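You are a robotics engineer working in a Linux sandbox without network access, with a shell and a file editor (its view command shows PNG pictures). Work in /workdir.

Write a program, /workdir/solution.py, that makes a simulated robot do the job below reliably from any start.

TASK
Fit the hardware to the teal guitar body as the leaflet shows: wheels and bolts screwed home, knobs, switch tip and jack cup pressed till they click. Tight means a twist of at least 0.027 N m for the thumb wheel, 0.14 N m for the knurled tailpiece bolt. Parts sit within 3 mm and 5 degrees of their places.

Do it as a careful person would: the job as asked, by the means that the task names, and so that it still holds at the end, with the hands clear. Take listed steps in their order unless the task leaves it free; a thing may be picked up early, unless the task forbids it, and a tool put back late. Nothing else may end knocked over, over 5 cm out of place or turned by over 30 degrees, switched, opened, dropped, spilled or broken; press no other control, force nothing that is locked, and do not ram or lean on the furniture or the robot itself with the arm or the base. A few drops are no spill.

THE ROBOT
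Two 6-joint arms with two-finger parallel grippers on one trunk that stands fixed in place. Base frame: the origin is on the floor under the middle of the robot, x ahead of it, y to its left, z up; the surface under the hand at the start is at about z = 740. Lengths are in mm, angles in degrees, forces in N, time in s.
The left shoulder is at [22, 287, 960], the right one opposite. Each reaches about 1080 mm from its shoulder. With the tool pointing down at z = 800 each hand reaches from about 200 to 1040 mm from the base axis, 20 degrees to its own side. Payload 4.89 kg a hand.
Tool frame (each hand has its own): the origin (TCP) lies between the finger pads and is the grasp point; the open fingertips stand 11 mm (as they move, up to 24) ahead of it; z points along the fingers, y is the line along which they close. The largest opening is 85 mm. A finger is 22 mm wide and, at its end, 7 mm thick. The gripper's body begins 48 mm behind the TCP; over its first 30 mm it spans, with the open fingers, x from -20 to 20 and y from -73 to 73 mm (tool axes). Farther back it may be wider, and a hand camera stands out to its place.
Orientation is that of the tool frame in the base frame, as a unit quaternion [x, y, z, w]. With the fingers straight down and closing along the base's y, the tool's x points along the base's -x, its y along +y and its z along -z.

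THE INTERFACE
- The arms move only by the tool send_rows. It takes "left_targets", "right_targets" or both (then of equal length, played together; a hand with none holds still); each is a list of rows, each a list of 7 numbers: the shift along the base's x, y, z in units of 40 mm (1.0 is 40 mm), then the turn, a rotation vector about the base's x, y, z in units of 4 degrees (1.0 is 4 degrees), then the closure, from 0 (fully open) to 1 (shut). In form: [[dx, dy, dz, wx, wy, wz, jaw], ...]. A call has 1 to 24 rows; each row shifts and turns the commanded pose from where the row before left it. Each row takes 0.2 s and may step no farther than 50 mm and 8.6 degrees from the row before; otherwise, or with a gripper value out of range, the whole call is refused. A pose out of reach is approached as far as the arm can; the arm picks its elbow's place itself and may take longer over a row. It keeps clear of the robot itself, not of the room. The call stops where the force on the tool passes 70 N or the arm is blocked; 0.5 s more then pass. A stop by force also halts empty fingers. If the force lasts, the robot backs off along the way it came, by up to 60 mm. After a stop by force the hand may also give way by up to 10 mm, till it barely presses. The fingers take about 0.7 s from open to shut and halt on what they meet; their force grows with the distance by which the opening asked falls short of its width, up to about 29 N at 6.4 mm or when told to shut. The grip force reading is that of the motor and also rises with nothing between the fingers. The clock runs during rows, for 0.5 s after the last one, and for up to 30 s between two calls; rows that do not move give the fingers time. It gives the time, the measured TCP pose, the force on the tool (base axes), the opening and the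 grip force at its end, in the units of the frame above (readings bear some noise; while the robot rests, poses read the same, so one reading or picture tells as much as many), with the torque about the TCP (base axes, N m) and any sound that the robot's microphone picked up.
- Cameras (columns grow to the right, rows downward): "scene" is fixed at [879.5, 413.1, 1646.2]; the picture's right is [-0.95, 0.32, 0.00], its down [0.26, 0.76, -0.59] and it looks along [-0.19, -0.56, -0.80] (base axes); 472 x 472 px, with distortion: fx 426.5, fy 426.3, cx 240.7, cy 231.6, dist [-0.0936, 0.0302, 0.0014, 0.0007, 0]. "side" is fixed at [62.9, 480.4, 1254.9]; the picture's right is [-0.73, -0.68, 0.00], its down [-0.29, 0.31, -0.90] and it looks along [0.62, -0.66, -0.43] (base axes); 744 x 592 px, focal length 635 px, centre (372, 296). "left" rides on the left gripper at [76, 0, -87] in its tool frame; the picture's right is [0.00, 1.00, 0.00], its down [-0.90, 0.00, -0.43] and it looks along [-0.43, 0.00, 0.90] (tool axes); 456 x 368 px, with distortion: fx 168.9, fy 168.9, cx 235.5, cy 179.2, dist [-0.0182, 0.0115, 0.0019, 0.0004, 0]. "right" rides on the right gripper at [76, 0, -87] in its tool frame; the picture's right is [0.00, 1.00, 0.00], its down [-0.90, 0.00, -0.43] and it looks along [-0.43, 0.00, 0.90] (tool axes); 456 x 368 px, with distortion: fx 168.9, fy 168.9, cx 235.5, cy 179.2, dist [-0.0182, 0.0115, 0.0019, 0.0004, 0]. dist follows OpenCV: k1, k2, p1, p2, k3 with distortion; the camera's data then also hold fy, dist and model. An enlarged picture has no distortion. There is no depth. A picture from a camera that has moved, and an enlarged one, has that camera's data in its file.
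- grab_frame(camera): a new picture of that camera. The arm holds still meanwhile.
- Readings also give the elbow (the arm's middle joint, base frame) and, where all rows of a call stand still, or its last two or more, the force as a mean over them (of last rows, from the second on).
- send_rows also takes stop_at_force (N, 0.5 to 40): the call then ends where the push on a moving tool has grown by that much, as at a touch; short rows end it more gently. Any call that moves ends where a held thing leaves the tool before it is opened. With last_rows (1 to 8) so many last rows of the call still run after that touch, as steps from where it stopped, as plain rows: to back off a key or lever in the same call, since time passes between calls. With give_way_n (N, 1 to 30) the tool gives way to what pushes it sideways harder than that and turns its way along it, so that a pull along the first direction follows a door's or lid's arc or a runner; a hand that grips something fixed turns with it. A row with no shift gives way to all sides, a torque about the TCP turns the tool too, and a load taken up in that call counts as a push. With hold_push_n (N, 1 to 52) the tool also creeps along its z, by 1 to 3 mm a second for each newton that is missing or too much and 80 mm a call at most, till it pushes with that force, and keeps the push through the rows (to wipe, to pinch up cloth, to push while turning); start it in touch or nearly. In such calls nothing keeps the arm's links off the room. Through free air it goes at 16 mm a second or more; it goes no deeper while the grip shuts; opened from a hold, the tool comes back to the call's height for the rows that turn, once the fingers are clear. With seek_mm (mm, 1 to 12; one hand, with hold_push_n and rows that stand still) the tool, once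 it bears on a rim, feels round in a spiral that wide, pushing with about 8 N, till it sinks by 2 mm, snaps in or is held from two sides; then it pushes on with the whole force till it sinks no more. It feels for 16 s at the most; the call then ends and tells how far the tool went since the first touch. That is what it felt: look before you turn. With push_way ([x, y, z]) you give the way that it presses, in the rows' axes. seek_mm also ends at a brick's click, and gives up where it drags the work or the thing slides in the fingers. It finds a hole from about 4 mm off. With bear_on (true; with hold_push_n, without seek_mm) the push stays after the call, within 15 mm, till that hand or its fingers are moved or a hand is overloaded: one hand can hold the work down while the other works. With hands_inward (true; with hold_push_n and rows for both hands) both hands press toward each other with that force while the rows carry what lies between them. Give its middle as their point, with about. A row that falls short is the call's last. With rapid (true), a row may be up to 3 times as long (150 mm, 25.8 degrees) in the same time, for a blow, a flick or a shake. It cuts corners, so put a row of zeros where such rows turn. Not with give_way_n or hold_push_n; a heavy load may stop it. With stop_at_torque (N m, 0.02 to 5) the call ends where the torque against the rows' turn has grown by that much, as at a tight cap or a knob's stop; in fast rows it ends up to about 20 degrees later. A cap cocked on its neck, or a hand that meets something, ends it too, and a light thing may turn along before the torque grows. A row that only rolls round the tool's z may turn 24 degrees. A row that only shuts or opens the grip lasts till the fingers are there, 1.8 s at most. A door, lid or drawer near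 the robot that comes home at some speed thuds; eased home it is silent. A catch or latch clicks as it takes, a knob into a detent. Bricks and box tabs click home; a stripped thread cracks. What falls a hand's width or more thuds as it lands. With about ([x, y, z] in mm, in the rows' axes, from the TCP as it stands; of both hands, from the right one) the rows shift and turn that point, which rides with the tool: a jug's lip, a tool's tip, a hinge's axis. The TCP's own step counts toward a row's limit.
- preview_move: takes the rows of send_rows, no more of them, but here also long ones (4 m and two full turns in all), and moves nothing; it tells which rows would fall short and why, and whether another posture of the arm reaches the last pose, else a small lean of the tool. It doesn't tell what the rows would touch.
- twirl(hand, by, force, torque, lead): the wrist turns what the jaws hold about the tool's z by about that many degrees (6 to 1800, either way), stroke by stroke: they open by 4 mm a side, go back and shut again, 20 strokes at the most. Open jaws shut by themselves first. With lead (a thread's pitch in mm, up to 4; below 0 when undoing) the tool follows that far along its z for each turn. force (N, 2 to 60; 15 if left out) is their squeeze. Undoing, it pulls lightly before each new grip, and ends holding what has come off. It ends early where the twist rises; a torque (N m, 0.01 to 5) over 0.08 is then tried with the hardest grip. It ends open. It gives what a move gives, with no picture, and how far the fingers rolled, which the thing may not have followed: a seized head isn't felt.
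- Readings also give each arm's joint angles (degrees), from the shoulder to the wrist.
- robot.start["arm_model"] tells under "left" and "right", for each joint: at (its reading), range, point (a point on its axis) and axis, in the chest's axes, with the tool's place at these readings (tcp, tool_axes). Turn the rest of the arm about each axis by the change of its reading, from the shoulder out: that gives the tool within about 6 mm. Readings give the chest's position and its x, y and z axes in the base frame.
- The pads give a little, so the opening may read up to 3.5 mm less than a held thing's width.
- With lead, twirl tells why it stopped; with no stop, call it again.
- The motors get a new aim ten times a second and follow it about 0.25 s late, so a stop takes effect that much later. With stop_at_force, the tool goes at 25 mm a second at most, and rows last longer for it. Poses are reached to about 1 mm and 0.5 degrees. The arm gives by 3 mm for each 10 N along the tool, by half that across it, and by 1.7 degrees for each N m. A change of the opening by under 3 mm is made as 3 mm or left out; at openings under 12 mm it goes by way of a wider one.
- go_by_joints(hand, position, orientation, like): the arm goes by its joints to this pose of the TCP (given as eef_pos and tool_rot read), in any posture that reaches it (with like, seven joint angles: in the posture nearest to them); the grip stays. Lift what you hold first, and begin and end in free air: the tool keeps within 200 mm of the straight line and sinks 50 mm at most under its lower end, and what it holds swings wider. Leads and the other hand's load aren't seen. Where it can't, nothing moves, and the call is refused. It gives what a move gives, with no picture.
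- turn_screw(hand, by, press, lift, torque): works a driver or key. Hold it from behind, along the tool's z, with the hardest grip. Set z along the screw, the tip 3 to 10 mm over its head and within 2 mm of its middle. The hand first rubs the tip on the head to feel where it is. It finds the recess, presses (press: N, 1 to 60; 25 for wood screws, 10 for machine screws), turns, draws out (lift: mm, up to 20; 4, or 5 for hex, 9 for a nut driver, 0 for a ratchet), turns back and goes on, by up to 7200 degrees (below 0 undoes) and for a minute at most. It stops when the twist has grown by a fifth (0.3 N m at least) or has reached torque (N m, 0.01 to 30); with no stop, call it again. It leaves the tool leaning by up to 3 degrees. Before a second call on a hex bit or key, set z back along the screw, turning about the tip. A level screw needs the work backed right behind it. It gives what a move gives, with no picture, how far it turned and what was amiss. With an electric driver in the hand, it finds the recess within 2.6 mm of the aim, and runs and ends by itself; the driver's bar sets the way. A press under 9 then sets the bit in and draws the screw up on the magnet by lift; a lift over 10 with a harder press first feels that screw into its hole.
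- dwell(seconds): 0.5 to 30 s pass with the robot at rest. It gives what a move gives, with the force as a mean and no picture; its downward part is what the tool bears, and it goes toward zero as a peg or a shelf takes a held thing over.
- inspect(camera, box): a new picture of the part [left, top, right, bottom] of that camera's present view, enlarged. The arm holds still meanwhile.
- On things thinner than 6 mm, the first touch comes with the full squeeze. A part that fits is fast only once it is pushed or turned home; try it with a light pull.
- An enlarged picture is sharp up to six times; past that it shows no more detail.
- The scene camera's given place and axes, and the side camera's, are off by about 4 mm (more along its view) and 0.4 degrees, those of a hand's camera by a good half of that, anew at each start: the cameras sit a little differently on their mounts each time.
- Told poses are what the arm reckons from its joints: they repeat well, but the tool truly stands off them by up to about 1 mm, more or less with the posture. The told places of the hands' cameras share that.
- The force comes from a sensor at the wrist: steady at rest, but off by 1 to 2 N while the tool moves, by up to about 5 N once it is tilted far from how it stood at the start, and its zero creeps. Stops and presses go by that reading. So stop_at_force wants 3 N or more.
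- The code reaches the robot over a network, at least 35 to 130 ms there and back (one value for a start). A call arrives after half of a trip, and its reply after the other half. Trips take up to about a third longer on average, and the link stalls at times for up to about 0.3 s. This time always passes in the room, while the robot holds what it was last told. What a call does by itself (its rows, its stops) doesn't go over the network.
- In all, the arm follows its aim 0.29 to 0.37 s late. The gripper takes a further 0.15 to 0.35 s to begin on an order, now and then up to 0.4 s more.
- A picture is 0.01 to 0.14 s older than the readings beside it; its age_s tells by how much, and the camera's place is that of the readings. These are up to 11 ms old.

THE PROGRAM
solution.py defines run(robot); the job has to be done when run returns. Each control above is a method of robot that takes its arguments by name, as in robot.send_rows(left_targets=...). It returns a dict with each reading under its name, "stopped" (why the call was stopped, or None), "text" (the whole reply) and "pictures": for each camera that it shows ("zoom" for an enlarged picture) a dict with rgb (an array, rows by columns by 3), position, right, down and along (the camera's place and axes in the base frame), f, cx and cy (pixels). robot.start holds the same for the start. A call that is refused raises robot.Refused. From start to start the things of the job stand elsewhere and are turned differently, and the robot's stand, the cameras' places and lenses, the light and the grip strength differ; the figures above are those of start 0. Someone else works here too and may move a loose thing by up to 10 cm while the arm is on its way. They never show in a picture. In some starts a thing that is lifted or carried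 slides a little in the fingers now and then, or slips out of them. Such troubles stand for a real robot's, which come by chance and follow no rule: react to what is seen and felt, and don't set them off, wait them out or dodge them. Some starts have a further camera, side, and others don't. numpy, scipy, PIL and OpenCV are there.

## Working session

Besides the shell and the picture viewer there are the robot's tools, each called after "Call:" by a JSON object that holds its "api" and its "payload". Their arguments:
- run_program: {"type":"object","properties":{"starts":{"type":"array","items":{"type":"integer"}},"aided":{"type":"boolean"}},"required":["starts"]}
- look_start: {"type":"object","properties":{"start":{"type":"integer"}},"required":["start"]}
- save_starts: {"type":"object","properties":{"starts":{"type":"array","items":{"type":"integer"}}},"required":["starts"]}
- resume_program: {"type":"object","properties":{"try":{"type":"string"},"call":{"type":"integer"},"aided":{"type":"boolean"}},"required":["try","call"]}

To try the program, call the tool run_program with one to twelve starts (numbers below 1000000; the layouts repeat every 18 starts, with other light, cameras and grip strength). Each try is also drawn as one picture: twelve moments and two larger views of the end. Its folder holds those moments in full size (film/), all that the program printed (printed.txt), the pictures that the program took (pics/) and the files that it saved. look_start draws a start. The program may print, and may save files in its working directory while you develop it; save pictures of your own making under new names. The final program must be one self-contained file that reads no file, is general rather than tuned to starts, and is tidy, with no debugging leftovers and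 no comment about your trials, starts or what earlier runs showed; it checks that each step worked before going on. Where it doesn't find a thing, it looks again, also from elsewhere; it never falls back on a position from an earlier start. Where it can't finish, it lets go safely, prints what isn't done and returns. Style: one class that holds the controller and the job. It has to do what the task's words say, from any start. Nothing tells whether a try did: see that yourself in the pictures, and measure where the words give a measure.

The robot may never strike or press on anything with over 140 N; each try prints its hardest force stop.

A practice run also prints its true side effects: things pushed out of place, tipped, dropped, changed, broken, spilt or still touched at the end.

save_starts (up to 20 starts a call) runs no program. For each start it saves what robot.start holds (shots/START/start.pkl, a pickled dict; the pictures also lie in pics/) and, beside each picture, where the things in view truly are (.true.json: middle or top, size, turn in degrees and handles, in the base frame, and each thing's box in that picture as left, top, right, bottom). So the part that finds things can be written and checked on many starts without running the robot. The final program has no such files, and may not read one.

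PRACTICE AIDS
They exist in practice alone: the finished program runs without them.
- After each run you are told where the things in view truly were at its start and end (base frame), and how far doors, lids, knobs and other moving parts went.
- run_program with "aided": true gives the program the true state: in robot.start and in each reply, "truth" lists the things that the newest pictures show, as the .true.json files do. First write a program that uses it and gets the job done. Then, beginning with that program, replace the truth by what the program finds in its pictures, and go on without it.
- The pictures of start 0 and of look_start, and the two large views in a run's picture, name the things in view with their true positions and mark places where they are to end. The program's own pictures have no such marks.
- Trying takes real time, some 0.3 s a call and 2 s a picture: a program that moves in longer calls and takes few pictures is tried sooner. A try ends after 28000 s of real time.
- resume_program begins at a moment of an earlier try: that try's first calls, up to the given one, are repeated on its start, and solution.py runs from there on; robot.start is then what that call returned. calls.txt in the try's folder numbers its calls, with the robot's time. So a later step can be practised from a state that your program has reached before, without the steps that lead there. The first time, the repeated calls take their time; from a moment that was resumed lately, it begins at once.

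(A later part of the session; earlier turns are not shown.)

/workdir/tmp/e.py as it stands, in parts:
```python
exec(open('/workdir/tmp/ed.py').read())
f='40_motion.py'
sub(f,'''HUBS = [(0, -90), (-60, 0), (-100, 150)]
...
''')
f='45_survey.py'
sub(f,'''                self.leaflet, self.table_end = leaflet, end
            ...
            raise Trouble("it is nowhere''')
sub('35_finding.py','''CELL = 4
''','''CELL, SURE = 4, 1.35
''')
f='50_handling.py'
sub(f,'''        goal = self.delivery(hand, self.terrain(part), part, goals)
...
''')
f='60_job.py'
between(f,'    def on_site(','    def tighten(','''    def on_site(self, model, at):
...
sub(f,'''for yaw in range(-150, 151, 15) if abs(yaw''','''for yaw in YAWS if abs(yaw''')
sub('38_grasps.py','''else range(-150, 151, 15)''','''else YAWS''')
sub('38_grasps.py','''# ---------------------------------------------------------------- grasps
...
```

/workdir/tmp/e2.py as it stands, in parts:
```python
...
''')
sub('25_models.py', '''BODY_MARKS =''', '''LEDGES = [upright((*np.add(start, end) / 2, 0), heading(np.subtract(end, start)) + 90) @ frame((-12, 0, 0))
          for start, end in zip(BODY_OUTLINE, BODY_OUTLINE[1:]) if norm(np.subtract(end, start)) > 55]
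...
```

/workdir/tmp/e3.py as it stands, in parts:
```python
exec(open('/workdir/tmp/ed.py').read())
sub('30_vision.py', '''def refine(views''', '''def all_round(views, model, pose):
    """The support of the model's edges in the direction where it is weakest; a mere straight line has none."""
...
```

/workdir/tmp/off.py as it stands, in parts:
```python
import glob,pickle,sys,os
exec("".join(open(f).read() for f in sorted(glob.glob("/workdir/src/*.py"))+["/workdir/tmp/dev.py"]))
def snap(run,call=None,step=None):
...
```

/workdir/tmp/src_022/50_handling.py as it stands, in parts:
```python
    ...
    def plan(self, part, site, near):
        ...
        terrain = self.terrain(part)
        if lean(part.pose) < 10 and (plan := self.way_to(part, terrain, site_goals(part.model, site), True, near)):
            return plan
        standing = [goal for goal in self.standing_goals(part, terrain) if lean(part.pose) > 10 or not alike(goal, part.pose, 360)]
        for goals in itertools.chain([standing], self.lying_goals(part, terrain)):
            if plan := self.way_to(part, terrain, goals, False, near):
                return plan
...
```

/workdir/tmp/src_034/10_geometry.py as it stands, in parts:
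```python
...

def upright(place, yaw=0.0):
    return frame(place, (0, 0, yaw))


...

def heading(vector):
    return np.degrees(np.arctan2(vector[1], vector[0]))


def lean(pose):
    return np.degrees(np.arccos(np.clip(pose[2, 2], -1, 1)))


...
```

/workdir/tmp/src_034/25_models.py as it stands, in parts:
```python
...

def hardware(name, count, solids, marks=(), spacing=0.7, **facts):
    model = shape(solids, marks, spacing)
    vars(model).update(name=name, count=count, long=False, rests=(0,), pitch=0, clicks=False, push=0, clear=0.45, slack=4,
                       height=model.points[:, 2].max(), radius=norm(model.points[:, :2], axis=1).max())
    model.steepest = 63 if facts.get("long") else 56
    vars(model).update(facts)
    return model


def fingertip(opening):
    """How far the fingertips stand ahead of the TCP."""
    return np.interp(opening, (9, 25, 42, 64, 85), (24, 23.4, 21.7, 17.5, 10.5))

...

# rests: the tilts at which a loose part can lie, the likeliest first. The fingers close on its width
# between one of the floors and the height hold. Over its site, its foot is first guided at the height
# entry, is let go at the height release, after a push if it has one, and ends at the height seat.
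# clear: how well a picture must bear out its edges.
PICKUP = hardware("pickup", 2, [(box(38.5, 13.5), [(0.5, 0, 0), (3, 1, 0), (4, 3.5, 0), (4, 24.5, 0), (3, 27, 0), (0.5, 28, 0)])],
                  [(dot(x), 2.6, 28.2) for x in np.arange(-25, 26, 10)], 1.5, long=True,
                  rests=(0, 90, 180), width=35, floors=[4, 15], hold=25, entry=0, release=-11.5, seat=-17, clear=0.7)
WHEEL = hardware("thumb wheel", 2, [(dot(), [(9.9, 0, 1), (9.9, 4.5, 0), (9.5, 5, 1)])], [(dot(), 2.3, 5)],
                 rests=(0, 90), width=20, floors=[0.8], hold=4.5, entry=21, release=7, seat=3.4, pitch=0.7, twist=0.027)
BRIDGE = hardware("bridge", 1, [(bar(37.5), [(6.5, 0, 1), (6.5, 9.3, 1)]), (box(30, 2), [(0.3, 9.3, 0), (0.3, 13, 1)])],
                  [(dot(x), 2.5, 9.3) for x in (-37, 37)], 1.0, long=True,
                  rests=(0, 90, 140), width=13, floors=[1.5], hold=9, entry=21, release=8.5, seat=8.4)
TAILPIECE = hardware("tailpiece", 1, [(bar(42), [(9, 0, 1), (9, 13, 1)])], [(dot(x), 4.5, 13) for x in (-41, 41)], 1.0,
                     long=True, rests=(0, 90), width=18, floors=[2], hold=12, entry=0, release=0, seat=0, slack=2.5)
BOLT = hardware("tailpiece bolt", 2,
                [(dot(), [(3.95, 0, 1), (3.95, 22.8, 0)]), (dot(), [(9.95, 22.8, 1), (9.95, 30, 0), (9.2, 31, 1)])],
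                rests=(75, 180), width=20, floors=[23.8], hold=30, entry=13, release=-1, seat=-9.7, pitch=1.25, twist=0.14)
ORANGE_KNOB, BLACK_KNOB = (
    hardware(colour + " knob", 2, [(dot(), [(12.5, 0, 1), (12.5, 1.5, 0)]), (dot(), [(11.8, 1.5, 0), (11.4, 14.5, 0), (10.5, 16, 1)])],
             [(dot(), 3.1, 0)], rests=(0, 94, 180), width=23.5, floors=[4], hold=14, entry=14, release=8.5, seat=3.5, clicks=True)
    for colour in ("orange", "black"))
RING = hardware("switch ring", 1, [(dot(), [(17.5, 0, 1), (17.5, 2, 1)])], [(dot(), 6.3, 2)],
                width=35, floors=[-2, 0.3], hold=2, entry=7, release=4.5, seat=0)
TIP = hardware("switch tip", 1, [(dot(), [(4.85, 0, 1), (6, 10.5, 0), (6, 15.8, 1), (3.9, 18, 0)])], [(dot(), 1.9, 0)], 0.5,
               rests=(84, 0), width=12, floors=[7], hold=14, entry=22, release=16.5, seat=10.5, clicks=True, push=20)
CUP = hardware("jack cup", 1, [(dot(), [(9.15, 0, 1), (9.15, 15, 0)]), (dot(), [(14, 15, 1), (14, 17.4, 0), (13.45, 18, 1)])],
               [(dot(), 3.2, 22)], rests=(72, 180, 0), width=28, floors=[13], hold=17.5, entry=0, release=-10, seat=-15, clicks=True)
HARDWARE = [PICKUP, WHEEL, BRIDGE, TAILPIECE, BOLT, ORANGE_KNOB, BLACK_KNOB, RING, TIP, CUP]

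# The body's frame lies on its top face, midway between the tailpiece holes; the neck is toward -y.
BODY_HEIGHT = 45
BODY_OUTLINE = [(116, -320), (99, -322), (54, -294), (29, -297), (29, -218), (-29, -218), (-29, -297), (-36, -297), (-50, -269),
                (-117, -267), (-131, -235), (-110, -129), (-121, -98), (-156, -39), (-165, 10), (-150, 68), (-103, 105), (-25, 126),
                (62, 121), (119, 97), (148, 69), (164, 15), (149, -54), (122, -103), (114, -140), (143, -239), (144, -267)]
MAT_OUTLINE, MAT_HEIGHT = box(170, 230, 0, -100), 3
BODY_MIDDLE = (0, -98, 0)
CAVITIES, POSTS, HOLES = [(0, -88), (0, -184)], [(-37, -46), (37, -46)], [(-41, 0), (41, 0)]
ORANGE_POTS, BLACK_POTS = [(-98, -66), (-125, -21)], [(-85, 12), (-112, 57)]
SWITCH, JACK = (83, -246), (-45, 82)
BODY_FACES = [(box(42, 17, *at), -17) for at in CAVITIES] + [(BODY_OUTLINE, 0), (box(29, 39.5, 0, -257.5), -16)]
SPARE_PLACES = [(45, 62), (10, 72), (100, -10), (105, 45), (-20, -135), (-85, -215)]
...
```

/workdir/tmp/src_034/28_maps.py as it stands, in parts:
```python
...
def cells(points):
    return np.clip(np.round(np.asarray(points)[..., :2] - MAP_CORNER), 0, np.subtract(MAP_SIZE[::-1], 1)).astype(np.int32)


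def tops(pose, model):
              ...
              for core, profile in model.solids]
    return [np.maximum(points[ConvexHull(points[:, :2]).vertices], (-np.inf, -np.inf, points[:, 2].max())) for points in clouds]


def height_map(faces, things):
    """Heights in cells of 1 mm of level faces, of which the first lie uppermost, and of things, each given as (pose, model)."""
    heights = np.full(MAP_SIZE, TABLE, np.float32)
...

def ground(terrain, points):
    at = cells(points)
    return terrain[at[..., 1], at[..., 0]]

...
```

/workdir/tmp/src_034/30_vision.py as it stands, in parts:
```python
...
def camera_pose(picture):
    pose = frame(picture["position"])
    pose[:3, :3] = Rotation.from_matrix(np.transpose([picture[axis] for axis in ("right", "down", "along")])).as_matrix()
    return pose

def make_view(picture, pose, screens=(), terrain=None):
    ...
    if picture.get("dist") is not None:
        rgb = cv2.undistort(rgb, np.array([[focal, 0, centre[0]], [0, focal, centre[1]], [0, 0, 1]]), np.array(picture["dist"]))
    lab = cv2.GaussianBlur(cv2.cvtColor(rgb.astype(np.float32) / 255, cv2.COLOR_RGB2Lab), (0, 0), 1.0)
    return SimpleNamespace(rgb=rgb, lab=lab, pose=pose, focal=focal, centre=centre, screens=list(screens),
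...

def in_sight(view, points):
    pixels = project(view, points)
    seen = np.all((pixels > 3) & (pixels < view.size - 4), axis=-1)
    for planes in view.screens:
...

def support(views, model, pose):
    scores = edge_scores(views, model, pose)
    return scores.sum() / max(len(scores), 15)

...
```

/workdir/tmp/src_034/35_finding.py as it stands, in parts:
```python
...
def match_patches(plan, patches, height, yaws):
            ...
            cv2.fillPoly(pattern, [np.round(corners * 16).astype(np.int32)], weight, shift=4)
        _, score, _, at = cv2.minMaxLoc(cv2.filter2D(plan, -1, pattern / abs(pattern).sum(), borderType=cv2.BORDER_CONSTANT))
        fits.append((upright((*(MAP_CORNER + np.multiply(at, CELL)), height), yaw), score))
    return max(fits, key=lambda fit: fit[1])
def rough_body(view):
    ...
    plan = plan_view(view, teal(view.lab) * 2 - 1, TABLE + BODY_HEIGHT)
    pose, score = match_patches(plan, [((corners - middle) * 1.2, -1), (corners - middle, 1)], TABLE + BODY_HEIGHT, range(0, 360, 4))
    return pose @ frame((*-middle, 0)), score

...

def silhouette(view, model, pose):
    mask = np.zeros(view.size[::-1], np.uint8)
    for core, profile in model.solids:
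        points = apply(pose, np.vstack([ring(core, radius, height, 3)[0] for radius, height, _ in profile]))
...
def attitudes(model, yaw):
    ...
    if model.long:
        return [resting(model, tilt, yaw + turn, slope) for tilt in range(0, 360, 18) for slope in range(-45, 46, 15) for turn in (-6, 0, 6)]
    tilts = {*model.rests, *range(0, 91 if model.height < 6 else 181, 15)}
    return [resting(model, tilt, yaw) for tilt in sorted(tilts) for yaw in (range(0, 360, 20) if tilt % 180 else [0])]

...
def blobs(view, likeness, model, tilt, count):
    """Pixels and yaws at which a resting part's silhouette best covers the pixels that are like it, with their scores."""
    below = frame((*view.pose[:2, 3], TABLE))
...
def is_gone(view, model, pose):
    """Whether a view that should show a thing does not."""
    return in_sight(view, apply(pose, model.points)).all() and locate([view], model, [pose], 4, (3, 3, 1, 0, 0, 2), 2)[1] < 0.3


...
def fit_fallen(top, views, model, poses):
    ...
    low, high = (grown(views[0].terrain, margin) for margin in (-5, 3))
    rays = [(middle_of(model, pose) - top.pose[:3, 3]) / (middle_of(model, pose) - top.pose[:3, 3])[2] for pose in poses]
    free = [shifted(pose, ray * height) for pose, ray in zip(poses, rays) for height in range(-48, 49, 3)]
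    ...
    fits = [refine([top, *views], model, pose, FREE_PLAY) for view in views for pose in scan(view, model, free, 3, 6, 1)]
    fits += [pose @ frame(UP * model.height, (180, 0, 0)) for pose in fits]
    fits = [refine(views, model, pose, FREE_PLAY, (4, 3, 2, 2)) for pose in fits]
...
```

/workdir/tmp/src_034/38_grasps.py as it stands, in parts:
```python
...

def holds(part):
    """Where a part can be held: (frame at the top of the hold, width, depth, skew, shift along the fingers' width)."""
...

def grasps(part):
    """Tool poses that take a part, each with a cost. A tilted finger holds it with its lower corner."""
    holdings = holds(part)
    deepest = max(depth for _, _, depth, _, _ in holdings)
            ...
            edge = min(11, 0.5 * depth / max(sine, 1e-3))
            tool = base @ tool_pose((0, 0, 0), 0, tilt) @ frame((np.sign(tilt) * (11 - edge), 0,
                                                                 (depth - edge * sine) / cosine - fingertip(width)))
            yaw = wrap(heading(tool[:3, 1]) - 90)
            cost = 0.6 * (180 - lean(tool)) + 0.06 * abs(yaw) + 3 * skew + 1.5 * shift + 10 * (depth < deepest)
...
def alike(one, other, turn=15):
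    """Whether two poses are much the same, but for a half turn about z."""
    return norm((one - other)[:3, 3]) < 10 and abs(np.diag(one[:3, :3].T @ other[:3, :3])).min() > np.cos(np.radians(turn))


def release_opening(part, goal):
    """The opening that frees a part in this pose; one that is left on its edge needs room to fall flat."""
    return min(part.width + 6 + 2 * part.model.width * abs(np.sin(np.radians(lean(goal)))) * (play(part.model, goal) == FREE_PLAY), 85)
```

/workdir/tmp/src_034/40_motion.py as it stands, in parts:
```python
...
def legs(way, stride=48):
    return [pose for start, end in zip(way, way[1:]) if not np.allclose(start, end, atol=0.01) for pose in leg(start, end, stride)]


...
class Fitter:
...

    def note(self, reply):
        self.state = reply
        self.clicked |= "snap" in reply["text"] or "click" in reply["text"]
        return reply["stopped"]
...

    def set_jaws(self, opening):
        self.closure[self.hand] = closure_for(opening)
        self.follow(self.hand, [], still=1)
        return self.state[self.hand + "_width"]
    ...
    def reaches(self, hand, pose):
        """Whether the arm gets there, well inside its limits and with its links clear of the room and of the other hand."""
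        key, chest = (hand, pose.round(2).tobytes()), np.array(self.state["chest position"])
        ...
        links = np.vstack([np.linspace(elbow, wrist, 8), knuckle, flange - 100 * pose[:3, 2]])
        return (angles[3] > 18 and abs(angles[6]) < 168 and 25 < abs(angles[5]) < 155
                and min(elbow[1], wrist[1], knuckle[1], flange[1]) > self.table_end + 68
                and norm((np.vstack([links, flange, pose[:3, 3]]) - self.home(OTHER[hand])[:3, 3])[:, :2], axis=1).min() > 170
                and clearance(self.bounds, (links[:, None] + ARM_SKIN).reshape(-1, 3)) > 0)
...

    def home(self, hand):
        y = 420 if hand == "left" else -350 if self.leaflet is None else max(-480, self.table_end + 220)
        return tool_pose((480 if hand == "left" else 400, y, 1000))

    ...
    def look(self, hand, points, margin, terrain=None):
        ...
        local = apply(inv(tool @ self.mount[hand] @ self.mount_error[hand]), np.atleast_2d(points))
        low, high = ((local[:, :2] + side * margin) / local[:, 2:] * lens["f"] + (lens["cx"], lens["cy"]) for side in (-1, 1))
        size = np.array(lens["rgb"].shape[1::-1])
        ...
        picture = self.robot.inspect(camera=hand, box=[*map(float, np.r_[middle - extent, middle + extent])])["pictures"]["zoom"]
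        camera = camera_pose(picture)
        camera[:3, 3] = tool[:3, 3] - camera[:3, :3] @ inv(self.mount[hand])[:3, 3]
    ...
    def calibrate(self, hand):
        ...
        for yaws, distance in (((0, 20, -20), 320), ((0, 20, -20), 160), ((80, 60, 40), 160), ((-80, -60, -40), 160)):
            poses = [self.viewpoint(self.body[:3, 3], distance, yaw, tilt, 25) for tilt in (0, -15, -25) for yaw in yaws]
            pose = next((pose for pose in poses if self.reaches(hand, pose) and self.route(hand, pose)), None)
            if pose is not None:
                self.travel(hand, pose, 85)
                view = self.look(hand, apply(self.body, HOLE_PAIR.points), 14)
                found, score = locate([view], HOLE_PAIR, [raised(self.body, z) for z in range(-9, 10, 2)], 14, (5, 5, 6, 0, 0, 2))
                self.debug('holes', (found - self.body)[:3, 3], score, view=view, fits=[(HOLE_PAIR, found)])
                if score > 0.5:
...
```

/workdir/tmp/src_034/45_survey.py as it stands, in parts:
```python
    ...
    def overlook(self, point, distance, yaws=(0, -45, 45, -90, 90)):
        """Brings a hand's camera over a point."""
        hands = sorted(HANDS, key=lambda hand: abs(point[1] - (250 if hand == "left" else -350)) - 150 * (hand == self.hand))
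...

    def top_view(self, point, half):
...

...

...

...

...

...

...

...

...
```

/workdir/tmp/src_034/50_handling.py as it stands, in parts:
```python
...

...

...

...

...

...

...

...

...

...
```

```bash
cd /workdir && cat > tmp/e8.py <<'EOF'
exec(open('/workdir/tmp/ed.py').read())
# ---- geometry
f='10_geometry.py'
sub(f,'def upright(place, yaw=0.0):\n','def upright(place, yaw=0.0):\n    """Pose at a place, turned about the vertical."""\n')
sub(f,'def heading(vector):\n','def heading(vector):\n    """Direction of a vector as seen from above."""\n')
sub(f,'def lean(pose):\n','def lean(pose):\n    """Angle between a pose\'s z and the vertical."""\n')

# ---- models
f='25_models.py'
between(f,'def hardware(','\n\ndef fingertip','''def hardware(name, count, solids, marks=(), spacing=0.7, **facts):
    """Model of a part, with the facts that its handling needs."""
    model = shape(solids, marks, spacing)
    vars(model).update(name=name, count=count, long=False, rests=(0,), pitch=0, clicks=False, push=0, clear=0.45,
                       slack=4, steepest=63 if facts.get("long") else 56,
                       height=model.points[:, 2].max(), radius=norm(model.points[:, :2], axis=1).max())
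    vars(model).update(facts)
    return model
''')
between(f,'# rests: the tilts',None,'''# rests: the tilts at which a loose part can lie, the likeliest first. The fingers close on its width
# between one of the floors and the height hold. Over its site, its foot is first guided at the height
# entry, is let go at the height release, after a push if it has one, and ends at the height seat.
# clear: how well a picture must bear out its edges. slack: how far off its site it may be seen.
# steepest: the largest tilt of the tool that sets it down. pitch and twist: its thread, and when that is tight.
PICKUP = hardware(
    "pickup", 2, [(box(38.5, 13.5), [(0.5, 0, 0), (3, 1, 0), (4, 3.5, 0), (4, 24.5, 0), (3, 27, 0), (0.5, 28, 0)])],
    [(dot(x), 2.6, 28.2) for x in np.arange(-25, 26, 10)], 1.5,
    long=True, rests=(0, 90, 180), width=35, floors=[4, 15], hold=25, entry=0, release=-11.5, seat=-17, clear=0.7)
WHEEL = hardware(
    "thumb wheel", 2, [(dot(), [(9.9, 0, 1), (9.9, 4.5, 0), (9.5, 5, 1)])], [(dot(), 2.3, 5)],
    rests=(0, 90), width=20, floors=[0.8], hold=4.5, entry=21, release=7, seat=3.4, pitch=0.7, twist=0.027)
BRIDGE = hardware(
    "bridge", 1, [(bar(37.5), [(6.5, 0, 1), (6.5, 9.3, 1)]), (box(30, 2), [(0.3, 9.3, 0), (0.3, 13, 1)])],
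    [(dot(x), 2.5, 9.3) for x in (-37, 37)], 1.0,
    long=True, rests=(0, 90, 140), width=13, floors=[1.5], hold=9, entry=21, release=8.5, seat=8.4)
TAILPIECE = hardware(
    "tailpiece", 1, [(bar(42), [(9, 0, 1), (9, 13, 1)])], [(dot(x), 4.5, 13) for x in (-41, 41)], 1.0,
    long=True, rests=(0, 90), width=18, floors=[2], hold=12, entry=0, release=0, seat=0, slack=2.5)
BOLT = hardware(
    "tailpiece bolt", 2,
    [(dot(), [(3.95, 0, 1), (3.95, 22.8, 0)]), (dot(), [(9.95, 22.8, 1), (9.95, 30, 0), (9.2, 31, 1)])],
    rests=(75, 180), width=20, floors=[23.8], hold=30, entry=13, release=-1, seat=-9.7, pitch=1.25, twist=0.14)
ORANGE_KNOB, BLACK_KNOB = (hardware(
    colour + " knob", 2,
    [(dot(), [(12.5, 0, 1), (12.5, 1.5, 0)]), (dot(), [(11.8, 1.5, 0), (11.4, 14.5, 0), (10.5, 16, 1)])],
    [(dot(), 3.1, 0)],
    rests=(0, 94, 180), width=23.5, floors=[4], hold=14, entry=14, release=8.5, seat=3.5, clicks=True)
    for colour in ("orange", "black"))
RING = hardware(
    "switch ring", 1, [(dot(), [(17.5, 0, 1), (17.5, 2, 1)])], [(dot(), 6.3, 2)],
    width=35, floors=[-2, 0.3], hold=2, entry=7, release=4.5, seat=0)
TIP = hardware(
    "switch tip", 1, [(dot(), [(4.85, 0, 1), (6, 10.5, 0), (6, 15.8, 1), (3.9, 18, 0)])], [(dot(), 1.9, 0)], 0.5,
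    rests=(84, 0), width=12, floors=[7], hold=14, entry=22, release=16.5, seat=10.5, clicks=True, push=20)
CUP = hardware(
    "jack cup", 1, [(dot(), [(9.15, 0, 1), (9.15, 15, 0)]), (dot(), [(14, 15, 1), (14, 17.4, 0), (13.45, 18, 1)])],
    [(dot(), 3.2, 22)],
    rests=(72, 180, 0), width=28, floors=[13], hold=17.5, entry=0, release=-10, seat=-15, clicks=True)
HARDWARE = [PICKUP, WHEEL, BRIDGE, TAILPIECE, BOLT, ORANGE_KNOB, BLACK_KNOB, RING, TIP, CUP]

# The body's frame lies on its top face, midway between the tailpiece holes; the neck is toward -y.
BODY_HEIGHT, BODY_MIDDLE = 45, (0, -98, 0)
BODY_OUTLINE = [(116, -320), (99, -322), (54, -294), (29, -297), (29, -218), (-29, -218), (-29, -297), (-36, -297),
                (-50, -269), (-117, -267), (-131, -235), (-110, -129), (-121, -98), (-156, -39), (-165, 10),
                (-150, 68), (-103, 105), (-25, 126), (62, 121), (119, 97), (148, 69), (164, 15), (149, -54),
                (122, -103), (114, -140), (143, -239), (144, -267)]
MAT_OUTLINE, MAT_HEIGHT = box(170, 230, 0, -100), 3
CAVITIES, POSTS, HOLES = [(0, -88), (0, -184)], [(-37, -46), (37, -46)], [(-41, 0), (41, 0)]
ORANGE_POTS, BLACK_POTS = [(-98, -66), (-125, -21)], [(-85, 12), (-112, 57)]
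SWITCH, JACK = (83, -246), (-45, 82)
BODY_FACES = [(box(42, 17, *at), -17) for at in CAVITIES] + [(BODY_OUTLINE, 0), (box(29, 39.5, 0, -257.5), -16)]
BODY_MARKS = ([(box(38.65, 13.65, *at), 4.35, 0) for at in CAVITIES] + [(dot(*at), 4.3, 0) for at in HOLES]
              + [(dot(*JACK), 9.5, 0)])

# Where a part can be set down for a new grip: on bare places of the top, or across its straight edges.
SPARE_PLACES = [(45, 62), (10, 72), (100, -10), (105, 45), (-20, -135), (-85, -215)]
LEDGES = [upright((*np.add(start, end) / 2, 0), heading(np.subtract(end, start)) + 90) @ frame((-12, 0, 0))
          for start, end in zip(BODY_OUTLINE, BODY_OUTLINE[1:]) if norm(np.subtract(end, start)) > 55]

# The features that mark the sites.
CAVITY = shape([], [(box(38.65, 13.65), 4.35, 0)], 1.0)
POST = shape([(dot(), [(2, 0, 1), (2, 20.1, 0), (1.1, 21, 1)])], spacing=0.4)
POST_PAIR = assembly([((x, 0, z), model) for x in (-37, 37) for model, z in ((POST, 0), (WHEEL, WHEEL.seat))],
                     spacing=0.6)
HOLE_PAIR = shape([], [(dot(*at), 4.3, 0) for at in HOLES], 0.5)
TAILPIECE_HOLE = shape([], [(dot(), 4.5, 13)], 0.5)
POT = shape([(hexagon(12), [(0, 0, 0), (0, 3, 1)]), (dot(), [(3, 3, 0), (3, 13.2, 1), (2.2, 14, 1)])], spacing=0.4)
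LEVER = shape([(dot(), [(6, 0, 1), (6, 6.15, 0), (5.15, 7, 1)]),
               (dot(), [(1.75, 7, 0), (1.75, 21.5, 0), (1.25, 22, 1)])], spacing=0.4)
JACK_HOLE = shape([], [(dot(), 9.5, 0)])
STUDS = [((*at, 0), model)
         for model, places in ((POST, POSTS), (POT, ORANGE_POTS + BLACK_POTS), (LEVER, [SWITCH])) for at in places]

# The leaflet's steps: the part, its place on the body and the feature that is seen there.
STEPS = [(model, at, feature) for model, places, feature in (
    (PICKUP, CAVITIES, CAVITY),
    (WHEEL, POSTS, POST),
    (BRIDGE, [(0, -46)], POST_PAIR),
    (TAILPIECE, [(0, 0)], HOLE_PAIR),
    (BOLT, HOLES, TAILPIECE_HOLE),
    (ORANGE_KNOB, ORANGE_POTS, POT),
    (BLACK_KNOB, BLACK_POTS, POT),
    (RING, [SWITCH], LEVER),
    (TIP, [SWITCH], LEVER),
    (CUP, [JACK], JACK_HOLE)) for at in places]

# The tray's frame lies in the middle of its top face. A wheel that is off its peg may lean on it.
TRAY_HEIGHT, TRAY_OUTLINE = 16, box(108, 50)
TRAY = shape([(TRAY_OUTLINE, [(0, -TRAY_HEIGHT, 1), (0, 0, 1)])], spacing=2)
PEGS = shape([(dot(*at), [(radius, 0, 1), (radius, height, 1)]) for at, radius, height in
              [((-80.5, 0), 8, 8), ((-80.5, 0), 6, 15), ((22.5, 25), 2, 10)]
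              + [((-32.5, y), radius, height) for y in (-25, 25) for radius, height in ((5, 8), (2, 16))]])
TRAY_SEATS = [(RING, frame((-80.5, 0, 8))), (TIP, frame((22.5, 25, 0))), (CUP, frame((22.5, -25, -8)))] + [
    (model, frame((x, y, z))) for model, x, z in ((WHEEL, -32.5, 8), (BOLT, 82.5, -13)) for y in (-25, 25)]
LEANING_WHEELS = [[upright((-32.5, y, 0), yaw) @ frame((12, 0, 4.5), (0, 26, 0)) for yaw in range(0, 360, 20)]
                  for y in (-25, 25)]

# The leaflet, with a margin; its frame lies in the middle of its foot, with x pointing to its back.
LEAFLET = shape([(box(100 - x / 2, 220, 92 + x / 2), [(0, 0, 1), (0, 1.73 * x + 25, 1)]) for x in range(0, 150, 10)],
                spacing=20)

# Where to look for the parts, in the body's frame: the first round, then farther afield.
LOOKOUTS = [(-120, -370), (190, -370), (30, 220), (-150, 180), (200, 180)]
MORE_LOOKOUTS = [(-130, -100), (150, -100), (-100, 450), (200, 450), (40, -420)]
''')

# ---- maps
f='28_maps.py'
sub(f,'''    return np.clip(np.round(np.asarray(points)[..., :2] - MAP_CORNER), 0, np.subtract(MAP_SIZE[::-1], 1)).astype(np.int32)
''','''    """Columns and rows of the map's cells under some points."""
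    at = np.round(np.asarray(points)[..., :2] - MAP_CORNER)
    return np.clip(at, 0, np.subtract(MAP_SIZE[::-1], 1)).astype(np.int32)
''')
sub(f,'''    return [np.maximum(points[ConvexHull(points[:, :2]).vertices], (-np.inf, -np.inf, points[:, 2].max())) for points in clouds]
''','''    return [np.maximum(points[ConvexHull(points[:, :2]).vertices], (-np.inf, -np.inf, points[:, 2].max()))
            for points in clouds]
''')
sub(f,'"""Heights in cells of 1 mm of level faces, of which the first lie uppermost, and of things, each given as (pose, model)."""','"""Heights, in cells of 1 mm, of level faces (the uppermost first) and of things, each given as (pose, model)."""')
sub(f,'def ground(terrain, points):\n','def ground(terrain, points):\n    """The terrain\'s heights under some points."""\n')

# ---- vision
f='30_vision.py'
sub(f,'''    pose = frame(picture["position"])
    pose[:3, :3] = Rotation.from_matrix(np.transpose([picture[axis] for axis in ("right", "down", "along")])).as_matrix()
''','''    pose, axes = frame(picture["position"]), [picture[axis] for axis in ("right", "down", "along")]
    pose[:3, :3] = Rotation.from_matrix(np.transpose(axes)).as_matrix()
''')
sub(f,'''        rgb = cv2.undistort(rgb, np.array([[focal, 0, centre[0]], [0, focal, centre[1]], [0, 0, 1]]), np.array(picture["dist"]))
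''','''        lens = np.array([[focal, 0, centre[0]], [0, focal, centre[1]], [0, 0, 1]])
        rgb = cv2.undistort(rgb, lens, np.array(picture["dist"]))
''')
sub(f,'def in_sight(view, points):\n','def in_sight(view, points):\n    """Which points lie in the picture with nothing known in front of them."""\n')
sub(f,'def support(views, model, pose):\n','def support(views, model, pose):\n    """How well the pictures bear out the model at this pose, from 0 to 1."""\n')

# ---- finding
f='35_finding.py'
sub(f,'''        _, score, _, at = cv2.minMaxLoc(cv2.filter2D(plan, -1, pattern / abs(pattern).sum(), borderType=cv2.BORDER_CONSTANT))
''','''        cover = cv2.filter2D(plan, -1, pattern / abs(pattern).sum(), borderType=cv2.BORDER_CONSTANT)
        _, score, _, at = cv2.minMaxLoc(cover)
''')
sub(f,'''    pose, score = match_patches(plan, [((corners - middle) * 1.2, -1), (corners - middle, 1)], TABLE + BODY_HEIGHT, range(0, 360, 4))
''','''    patches = [((corners - middle) * 1.2, -1), (corners - middle, 1)]
    pose, score = match_patches(plan, patches, TABLE + BODY_HEIGHT, range(0, 360, 4))
''')
sub(f,'def silhouette(view, model, pose):\n','def silhouette(view, model, pose):\n    """Mask of the pixels that a thing covers."""\n')
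sub(f,'''        return [resting(model, tilt, yaw + turn, slope) for tilt in range(0, 360, 18) for slope in range(-45, 46, 15) for turn in (-6, 0, 6)]
''','''        return [resting(model, tilt, yaw + turn, slope)
                for tilt in range(0, 360, 18) for slope in range(-45, 46, 15) for turn in (-6, 0, 6)]
''')
sub(f,'"""Pixels and yaws at which a resting part\'s silhouette best covers the pixels that are like it, with their scores."""','"""Pixels, yaws and scores at which a resting part\'s silhouette best covers the pixels that are like it."""')
sub(f,'''    return in_sight(view, apply(pose, model.points)).all() and locate([view], model, [pose], 4, (3, 3, 1, 0, 0, 2), 2)[1] < 0.3
''','''    return (in_sight(view, apply(pose, model.points)).all()
            and locate([view], model, [pose], 4, (3, 3, 1, 0, 0, 2), 2)[1] < 0.3)
''')
between(f,'    rays = [(middle_of(model, pose) - top.pose','    fits += [pose @ frame(UP * model.height, (180','''    rays = [middle_of(model, pose) - top.pose[:3, 3] for pose in poses]
    free = [shifted(pose, ray / ray[2] * height) for pose, ray in zip(poses, rays) for height in range(-48, 49, 3)]
    free = [pose for pose in free
            if clearance(low, points := apply(pose, model.points)) > -4 and clearance(high, points) < 4]
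    fits = [refine([top, *views], model, pose, FREE_PLAY)
            for view in views for pose in scan(view, model, free, 3, 6, 1)]
''')

# ---- grasps
f='38_grasps.py'
between(f,'def holds(part):','\n\ndef grasps','''def long_holds(part):
    """The holds of a long part, across the two sides that stand most nearly upright."""
    model, level = part.model, np.degrees(np.arctan2(-part.pose[2, 1], part.pose[2, 2]))
    roll = 90 * round(level / 90)
    width, tall = (model.height, model.width) if roll % 180 else (model.width, model.height)
    top = tall - model.height + model.hold
    variants = [(skew, 0, 0) for skew in range(-45, 46, 15)] + [(0, shift, 0) for shift in (-31, -16, 16, 31)]
    if model is PICKUP:
        variants += [(0, 0, twist) for twist in (-20, -10, 10, 20)]
    if abs(level - roll) > 10:
        variants += [(0, shift, (level - roll) * share) for shift in (0, -20, 20) for share in (0.5, 1)]
    for flip, (skew, shift, twist) in itertools.product((0, 180), variants):
        middle = part.pose @ frame(UP * model.height / 2, (roll + twist, 0, 0))
        for floor in [0.68 * top] if roll else model.floors:
            base = middle @ upright((shift, 0, top - tall / 2), flip + skew)
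            yield base, width, top - floor, abs(skew + twist), abs(shift)


def holds(part):
    """Where a part can be held: (frame at the top of the hold, width, depth, skew, shift along the fingers' width)."""
    model, slope = part.model, lean(part.pose)
    if model.long:
        return list(long_holds(part))
    top, downhill = apply(part.pose, UP * model.hold), heading(part.pose[:3, 2])
    if 10 < slope <= 45:
        uphill = upright(top, downhill) @ frame(turn=(0, slope, 0)) @ frame((-3, 0, 0))
        return [(uphill @ upright((0, 0, 0), flip), model.width, model.hold - floor, 0, 0)
                for flip in (0, 180) for floor in model.floors]
    yaws = (downhill, downhill + 180) if 10 < slope < 170 else YAWS
    if 45 < slope < 135:
        return [(upright(top, yaw) @ frame((shift, 0, 0)), model.width, model.width / 2 - 1, 0, abs(shift))
                for yaw in yaws for shift in (0, -4, 4, -8, 8)]
    return [(upright(top if slope < 90 else apply(part.pose, UP * floor), yaw), model.width, model.hold - floor, 0, 0)
            for yaw in yaws for floor in model.floors]
''')
between(f,'            tool = base @ tool_pose((0, 0, 0), 0, tilt)','            yaw = wrap(heading(tool','''            offset = np.sign(tilt) * (11 - edge), 0, (depth - edge * sine) / cosine - fingertip(width)
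            tool = base @ tool_pose((0, 0, 0), 0, tilt) @ frame(offset)
''')
sub(f,'''    return norm((one - other)[:3, 3]) < 10 and abs(np.diag(one[:3, :3].T @ other[:3, :3])).min() > np.cos(np.radians(turn))
''','''    cosines = abs(np.diag(one[:3, :3].T @ other[:3, :3]))
    return norm((one - other)[:3, 3]) < 10 and cosines.min() > np.cos(np.radians(turn))
''')
sub(f,'''    return min(part.width + 6 + 2 * part.model.width * abs(np.sin(np.radians(lean(goal)))) * (play(part.model, goal) == FREE_PLAY), 85)
''','''    room = 2 * part.model.width * abs(np.sin(np.radians(lean(goal)))) if play(part.model, goal) == FREE_PLAY else 0
    return min(part.width + 6 + room, 85)
''')

# ---- motion
f='40_motion.py'
sub(f,'''    return [pose for start, end in zip(way, way[1:]) if not np.allclose(start, end, atol=0.01) for pose in leg(start, end, stride)]
''','''    """Poses, a row apart, along a way that is given by its corners."""
    return [pose for start, end in zip(way, way[1:]) if not np.allclose(start, end, atol=0.01)
            for pose in leg(start, end, stride)]
''')
sub(f,'    def note(self, reply):\n','    def note(self, reply):\n        """Keeps a reply\'s readings and listens for a click; tells why the call was stopped, if it was."""\n')
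sub(f,'    def set_jaws(self, opening):\n','    def set_jaws(self, opening):\n        """Asks for an opening and gives the one that was reached."""\n')
sub(f,'"""Whether the arm gets there, well inside its limits and with its links clear of the room and of the other hand."""','"""Whether the arm gets there, well inside its limits, with its links clear of the room and the other hand."""')
sub(f,'''        return (angles[3] > 18 and''','''        to_other = np.vstack([links, flange, pose[:3, 3]]) - self.home(OTHER[hand])[:3, 3]
        return (angles[3] > 18 and''')
sub(f,'norm((np.vstack([links, flange, pose[:3, 3]]) - self.home(OTHER[hand])[:3, 3])[:, :2], axis=1).min() > 170','norm(to_other[:, :2], axis=1).min() > 170')
sub(f,'    def home(self, hand):\n','    def home(self, hand):\n        """Where a hand waits, out of the way of the work."""\n')
between(f,'        low, high = ((local[:, :2] + side * margin)','        camera = camera_pose(picture)','''        centre, size = (lens["cx"], lens["cy"]), np.array(lens["rgb"].shape[1::-1])
        low, high = ((local[:, :2] + side * margin) / local[:, 2:] * lens["f"] + centre for side in (-1, 1))
        extent = size * np.clip(((high.max(axis=0) - low.min(axis=0)) / size).max(), 1 / 6, 1) / 2
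        middle = np.clip((high.max(axis=0) + low.min(axis=0)) / 2, extent, size - extent)
        window = [*map(float, np.r_[middle - extent, middle + extent])]
        picture = self.robot.inspect(camera=hand, box=window)["pictures"]["zoom"]
''')
sub(f,'''            poses = [self.viewpoint(self.body[:3, 3], distance, yaw, tilt, 25) for tilt in (0, -15, -25) for yaw in yaws]
''','''            poses = [self.viewpoint(self.body[:3, 3], distance, yaw, tilt, 25)
                     for tilt in (0, -15, -25) for yaw in yaws]
''')
sub(f,'''                found, score = locate([view], HOLE_PAIR, [raised(self.body, z) for z in range(-9, 10, 2)], 14, (5, 5, 6, 0, 0, 2))
''','''                levels = [raised(self.body, z) for z in range(-9, 10, 2)]
                found, score = locate([view], HOLE_PAIR, levels, 14, (5, 5, 6, 0, 0, 2))
''')

# ---- survey
f='45_survey.py'
sub(f,'''        hands = sorted(HANDS, key=lambda hand: abs(point[1] - (250 if hand == "left" else -350)) - 150 * (hand == self.hand))
''','''        sides = {"left": 250, "right": -350}
        hands = sorted(HANDS, key=lambda hand: abs(point[1] - sides[hand]) - 150 * (hand == self.hand))
''')
sub(f,'    def top_view(self, point, half):\n','    def top_view(self, point, half):\n        """A sharp view of a square round a point, joined from four enlarged pictures."""\n')
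sub(f,'''            seated = [sum(locate([view], model, [end @ seat], 3, play(model, seat), 1)[1] > 0.6 for model, seat in TRAY_SEATS)
                      for end in ends]
''','''            seated = [sum(locate([view], model, [end @ seat], 3, play(model, seat), 1)[1] > 0.6
                          for model, seat in TRAY_SEATS) for end in ends]
''')
sub(f,'''        return model.count - sum(part.model is model for part in self.loose) - sum(other is model for _, other in self.fitted)
''','''        """How many parts of a kind are neither fitted nor known to lie somewhere."""
        known = [part.model for part in self.loose] + [other for _, other in self.fitted]
        return model.count - sum(other is model for other in known)
''')
sub(f,'''                odd = known * ~teal(view.lab) * (norm(view.lab - np.percentile(view.lab[known > 0], 60, axis=0), axis=2) > 16)
''','''                cream = np.percentile(view.lab[known > 0], 60, axis=0)
                odd = known * ~teal(view.lab) * (norm(view.lab - cream, axis=2) > 16)
''')
sub(f,'''        found = [(self.rest_place(view, pixel, height), yaw, score) for pixel, yaw, score in blobs(view, likeness, model, tilt, model.count + 2)]
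''','''        found = [(self.rest_place(view, pixel, height), yaw, score)
                 for pixel, yaw, score in blobs(view, likeness, model, tilt, model.count + 2)]
''')
between(f,'                mask = silhouette(view, model, pose)\n                if score > 0.45','\n    def look_down','''                mask, shown = silhouette(view, model, pose), in_sight(view, apply(pose, model.points)).mean()
                if score > 0.45 and shown > 0.9 and colour_fits(view, model, mask):
                    score += (stencil(mask) * likeness).sum() - handicap
                    yield SimpleNamespace(model=model, pose=pose, score=score)
''')
sub(f,'"""Looks down on some places and enters the parts that show there. Where in doubt, a piece of a long part is no small one."""','''"""Looks down on some places and enters the parts that show there.

        Of the unsure ones the long parts go first, as a piece of one may look like a small part.
        """''')
between(f,'            spots = sorted((spot for tilt in model.rests','\n    def side_views','''            spots = [spot for tilt in model.rests for spot in self.spots(view, likeness, model, tilt)]
            spots.sort(key=lambda spot: -spot[2])
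            spots = [spot for k, spot in enumerate(spots) if all(norm(spot[0] - other[0]) > 12 for other in spots[:k])]
            for spot, yaw, _ in spots[:3]:
                poses = [shifted(pose, spot) for pose in attitudes(model, yaw)]
                poses += [on_top for pose in poses if 4 < ((on_top := settled(terrain, model, pose)) - pose)[2, 3] < 50]
                fits = []
                for others in filter(None, (scan(view, model, poses, radius, 30, 1) for radius in (9, 3))):
                    pose, score = locate([view], model, others[:8], 1, FREE_PLAY, 6)
                    if score > 0.35 and colour_fits(view, model, mask := silhouette(view, model, pose)):
                        score += (stencil(mask) * likeness).sum()
                        fits.append(SimpleNamespace(model=model, pose=pose, others=others, score=score))
                yield from sorted(fits, key=lambda fit: fit.score)[-1:]
''')
sub(f,'"""Finds from close by how a suspected part lies, and adds to its score; that falls to 0 if it is no such part."""','"""Finds from close by how a suspected part lies and adds to its score, or zeroes that if it is none."""')
sub(f,'    def doubts(self, part):\n','    def doubts(self, part):\n        """How often such a part was doubted at this place."""\n')

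# ---- handling
f='50_handling.py'
sub(f,'    def room_for(self, terrain, tool, width, opening):\n','    def room_for(self, terrain, tool, width, opening):\n        """Whether the hand keeps clear of the terrain while it closes from an opening to a width."""\n')
sub(f,'''            tool = goal @ inv(part.in_hand)
            if lean(tool) > 180 - part.model.steepest and self.works_at(hand, terrain, tool, part.width, release_opening(part, goal)):
''','''            tool, opening = goal @ inv(part.in_hand), release_opening(part, goal)
            if lean(tool) > 180 - part.model.steepest and self.works_at(hand, terrain, tool, part.width, opening):
''')
between(f,'                options += [(cost + extra +','\n    def vacant','''                for hand, (gap, margin, extra) in itertools.product(HANDS, ((14, 4, 0), (6, 4, 8), (6, 0, 20))):
                    change = (12 if near else 4) * (hand != self.hand)
                    options.append((cost + extra + change, hand, grasp, in_hand, min(grasp.span + gap, 85), margin))
        for _, hand, grasp, in_hand, opening, margin in sorted(options, key=lambda option: option[0]):
            held = SimpleNamespace(model=part.model, in_hand=in_hand, width=grasp.width)
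            if (self.works_at(hand, terrain, grasp.tool, grasp.width, opening + margin)
                    and self.delivery(hand, terrain, held, goals) is not None
                    and self.route(hand, raised(grasp.tool, LIFT), opening)):
                return SimpleNamespace(hand=hand, tool=grasp.tool, width=grasp.width, opening=opening,
                                       goals=goals, final=plain)
        return None
''')
sub(f,'"""Hand, grasp and opening with which a part can be taken to one of the goals, or None."""','''"""Hand, grasp and opening with which a part can be taken to one of the goals, or None.

        plain asks for a square, nearly upright hold, and near favours the hand that is at work.
        """''')
sub(f,'''        return [pose for pose in poses if all(abs(ground(heights, apply(pose, points)) - self.body[2, 3]).max() < 1 for heights in maps)]
''','''        return [pose for pose in poses
                if all(abs(ground(heights, apply(pose, points)) - self.body[2, 3]).max() < 1 for heights in maps)]
''')
between(f,'        places = sorted((self.body @ frame((*at, 0)) for at in SPARE_PLACES)','        return self.vacant(terrain, part.model, poses','''        places = [self.body @ frame((*at, 0)) for at in SPARE_PLACES]
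        places.sort(key=lambda place: norm((place - part.pose)[:2, 3]))
        poses = [place @ upright((0, 0, 0), yaw) @ stance for place in places for yaw in yaws for stance in stances
                 if part is self.held or norm((place - part.pose)[:2, 3]) > 25
                 or abs(lean(stance) - lean(part.pose)) > 10]
''')
sub(f,"        A long part that lies on its side is rolled most of the way up across the body's edge, where the lower finger has room.\n","        A long part that lies on its side is rolled most of the way up across the body's edge,\n        where the lower finger has room.\n")
between(f,'            ledges = self.vacant(terrain, model, [self.body @ ledge','        for tilt in (tilt for tilt in model.rests','''            inner_end = model.points[model.points[:, 0] < -15]
            ledges = self.vacant(terrain, model, [self.body @ ledge for ledge in LEDGES], inner_end)
            yield [ledge @ resting(model, way * (side - 62), yaw)
                   for ledge in ledges for way in (-1, 1) for yaw in (0, 180)]
''')
between(f,'        plans = itertools.chain([self.way_to(part','\n    # ---- handling','''        if lean(part.pose) < 10 and (plan := self.way_to(part, terrain, site_goals(part.model, site), True, near)):
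            return plan
        plans = (self.way_to(part, terrain, goals, False, near) for goals in self.stages(part, terrain))
        return next(filter(None, plans), None)
''')
sub(f,'    def lose(self, part):\n','    def lose(self, part):\n        """Strikes a part off the loose ones and notes where it was last."""\n')
between(f,'    def slide(self, part):','\n    def approach','''    def slide(self, part):
        """Slides a part that can't be taken toward open ground: by a push or else, off the mat, by its top."""
        terrain, with_part = self.terrain(part), self.terrain()
        on_mat = (ground(terrain, apply(part.pose, part.model.points)) == self.mat[2, 3]).any()
        options = itertools.product(self.escapes(part, terrain), [0] if on_mat else [0, 2.8])
        for (_, way, distance), press in sorted(options, key=lambda option: 4 * option[1] - option[0][0]):
            for tool, hand in itertools.product(self.touches(part, way, press), HANDS):
                path = [shifted(tool, way[:3, 0] * step) for step in range(0, distance + 1, 10)]
                if ((press or self.room_for(with_part, tool, 0, 0))
                        and all(self.works_at(hand, terrain, pose, 0, 4) for pose in path)
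                        and self.route(hand, raised(tool, 35), 0)):
                    self.debug("slide", hand, tool[:3, 3], way[:3, 0] * distance, tool_angles(tool), press)
                    self.failed.append(way)
                    self.travel(hand, raised(tool, 35), 0)
                    if self.sink(tool[2, 3] - 1.5 * press, 2.5, 3):
                        self.rise(-2.8)
                    stroke = leg(self.aim[hand], shifted(self.aim[hand], way[:3, 0] * distance), 6)
                    self.follow(hand, stroke, stop_at_force=5 + 2 * press)
                    part.pose = shifted(part.pose, (self.aim[hand] - tool)[:3, 3])
                    self.move(hand, shifted(self.aim[hand], way[:3, 0] * (press - 2.8) + UP * 10), stride=10)
                    return
        raise Trouble("there is no way to take it")
''')
sub(f,'''        self.travel(hand, next((pose for pose in (shifted(hover, aside), shifted(hover, -aside)) if self.reaches(hand, pose)), hover))
''','''        beside = (pose for pose in (shifted(hover, aside), shifted(hover, -aside)) if self.reaches(hand, pose))
        self.travel(hand, next(beside, hover))
''')
sub(f,'''        entry = raised(self.sight_site(site, feature) @ inv(site) @ goal @ inv(part.in_hand), model.entry - model.release)
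''','''        goal = self.sight_site(site, feature) @ inv(site) @ goal
        entry = raised(goal @ inv(part.in_hand), model.entry - model.release)
''')
sub(f,'"""Leaves the held part in one of these poses on the body, to be taken anew. A long part left on its edge falls over."""','"""Leaves the held part in one of these poses on the body, to be taken anew. On its edge, it falls over."""')
sub(f,'''        self.set_down(next((goals for goals in self.stages(part, terrain) if self.delivery(self.hand, terrain, part, goals) is not None), []))
''','''        stages = (goals for goals in self.stages(part, terrain)
                  if self.delivery(self.hand, terrain, part, goals) is not None)
        self.set_down(next(stages, []))
''')

# ---- job
f='60_job.py'
sub(f,'"""Looks at a site from above, in doubt from a second side too; gives the pose of the part that is on it, or None."""','"""Looks at a site from above, in doubt from a second side too; gives the pose of the part on it, or None."""')
sub(f,'''            if pose is None and self.fitted and self.fitted[-1][1] is TAILPIECE and self.on_site(TAILPIECE, (0, 0)) is None:
''','''            unbolted = self.fitted and self.fitted[-1][1] is TAILPIECE
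            if pose is None and unbolted and self.on_site(TAILPIECE, (0, 0)) is None:
''')
sub(f,'    def recover(self, attempt):\n','    def recover(self, attempt):\n        """Prepares another attempt at a step."""\n')
sub(f,'    def get_ready(self):\n','    def get_ready(self):\n        """Finds the body, the bounds and the parts, and calibrates the hands\' cameras."""\n')
sub(f,'''            if tight:
                return self.move(hand, above)
''','''            if tight:
                self.move(hand, above)
                return
''')
EOF
python tmp/e8.py && ./final.sh tmp/final.py && python tmp/lint.py 120
```

```text
1921 tmp/final.py
unused function __init__
attrs never read set()
Counter({110: 88, 120: 6})
```

```bash
cd /workdir && cat > tmp/t17.py <<'E'
import sys,glob,pickle,hashlib
d=sys.argv[1]
exec(open('/workdir/tmp/off.py').read().replace('/workdir/src/',d+'/'))
exec(open('/workdir/tmp/t1.py').read().split("if __name__")[0].split('\n',1)[1].replace("round(time.time()-t,1)","0"))
def view_of(e): return make_view(dict(rgb=e['rgb'],f=e['focal'],cx=e['centre'][0],cy=e['centre'][1]),e['pose'],e['screens'])
def h(x): return hashlib.md5(repr(x).encode()).hexdigest()[:8]
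np.set_printoptions(threshold=10**9)
for k,v in sorted(globals().items()):
    if k.isupper() and k not in('NAMES',): print(k,h(sorted(vars(v).items())) if isinstance(v,SimpleNamespace) else h(v) if k not in ('HARDWARE','STEPS','TRAY_SEATS') else h([(getattr(x,'name',0) or [getattr(y,'name',None) or (y.points if hasattr(y,'points') else y) for y in x]) for x in v]))
for m in HARDWARE:
    for tilt in (0,20,70,90,180):
        p=SimpleNamespace(model=m,pose=resting(m,tilt,33)); print(m.name,tilt,h([(g.tool,g.cost,g.span) for g in grasps(p)]), release_opening(SimpleNamespace(model=m,width=m.width),p.pose))
for r in ('033_start235','033_start245','033_start237'):
    s=snap(r,min(int(f.split('_')[-1][:-4]) for f in glob.glob(f'runs/{r}/snap_*.pkl'))); s.hand='right'
    for hh in HANDS: s.aim[hh]=s.home(hh)
    S=pickle.load(open(f'runs/{r}/shots.pkl','rb')); keep=list(s.loose); s.loose=[]
    for e in [e for e in S if e['name']=='survey'][:3]:
        for p in s.candidates(view_of(e)): print(p.model.name,p.pose[:3,3],round(p.score,3))
    s.loose=[p for p in keep if p.model is not BOLT]
    for p in s.suspects(view_of([e for e in S if e['name']=='survey'][2])): print(p.model.name,p.pose[:3,3],round(p.score,3))
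    s.loose=keep
    for model,at,_ in STEPS:
        ps=[p for p in s.loose if p.model is model]; site=s.body@frame((*at,0))
        if ps:
            p=min(ps,key=lambda p:norm((p.pose-site)[:2,3])); chain(s,p,site); s.loose=[q for q in s.loose if q is not p]
        s.fitted.append(((*at,model.seat),model))
E
(python tmp/t17.py /workdir/tmp/src_034 > tmp/o1.txt 2>&1 &) ; python tmp/t17.py /workdir/src > tmp/o2.txt 2>&1; sleep 8; wc -l tmp/o1.txt tmp/o2.txt; diff tmp/o1.txt tmp/o2.txt && echo same; tail -3 tmp/o2.txt
```

```text
  276 tmp/o1.txt
  276 tmp/o2.txt
  552 total
64c64
< pickup 0 c36ec938 41.0
---
> pickup 0 c36ec938 41
67,69c67,69
< pickup 90 5357e713 41.0
< pickup 180 2d04ee68 41.0
< thumb wheel 0 6231006f 26.0
---
> pickup 90 5357e713 41
> pickup 180 2d04ee68 41
> thumb wheel 0 6231006f 26
72c72
< thumb wheel 90 ecbd2841 26.0
---
> thumb wheel 90 ecbd2841 26
74c74
< bridge 0 bb19d5de 19.0
---
> bridge 0 bb19d5de 19
77c77
< bridge 90 66718ecd 19.0
---
> bridge 90 66718ecd 19
79c79
< tailpiece 0 fa145f44 24.0
---
> tailpiece 0 fa145f44 24
82c82
< tailpiece 90 45d302b9 24.0
---
> tailpiece 90 45d302b9 24
84c84
< tailpiece bolt 0 348d5138 26.0
---
> tailpiece bolt 0 348d5138 26
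88c88
< tailpiece bolt 180 a3f6398b 26.0
---
> tailpiece bolt 180 a3f6398b 26
99c99
< switch ring 0 e9b81ba7 41.0
---
> switch ring 0 e9b81ba7 41
104c104
< switch tip 0 f23fa0fe 18.0
---
> switch tip 0 f23fa0fe 18
109c109
< jack cup 0 786fa0d0 34.0
---
> jack cup 0 786fa0d0 34
113c113
< jack cup 180 0eae3c39 34.0
---
> jack cup 180 0eae3c39 34
   switch tip [ 771. -102.  791.] 84 -> right [120.  55.   0.] 26 False [10. 72.  0.] 0 gap 0.0 [ -0. -29.  -0.] 0 s
   switch tip [ 771. -102.  794.] 0 -> right [0. 0. 0.] 26 True [  83. -246.   16.] 0 gap 16.5 [-0. -0.  0.] 0 s
   jack cup [836.  20. 759.] 0 -> right [0. 0. 0.] 42 True [-45.  82. -10.] 0 gap -10.0 [-0. -0.  0.] 0 s
```

```bash
cd /workdir && ./final.sh && grep -n "debug\|open(\|pickle\|truth" solution.py; tail -5 solution.py; python -c "import solution"; cp solution.py tmp/final_035.py; ls runs | tail -2
```

```text
1921 solution.py
                self.park(hand)


def run(robot):
    Fitter(robot).run()
033_start251
034_start245
```

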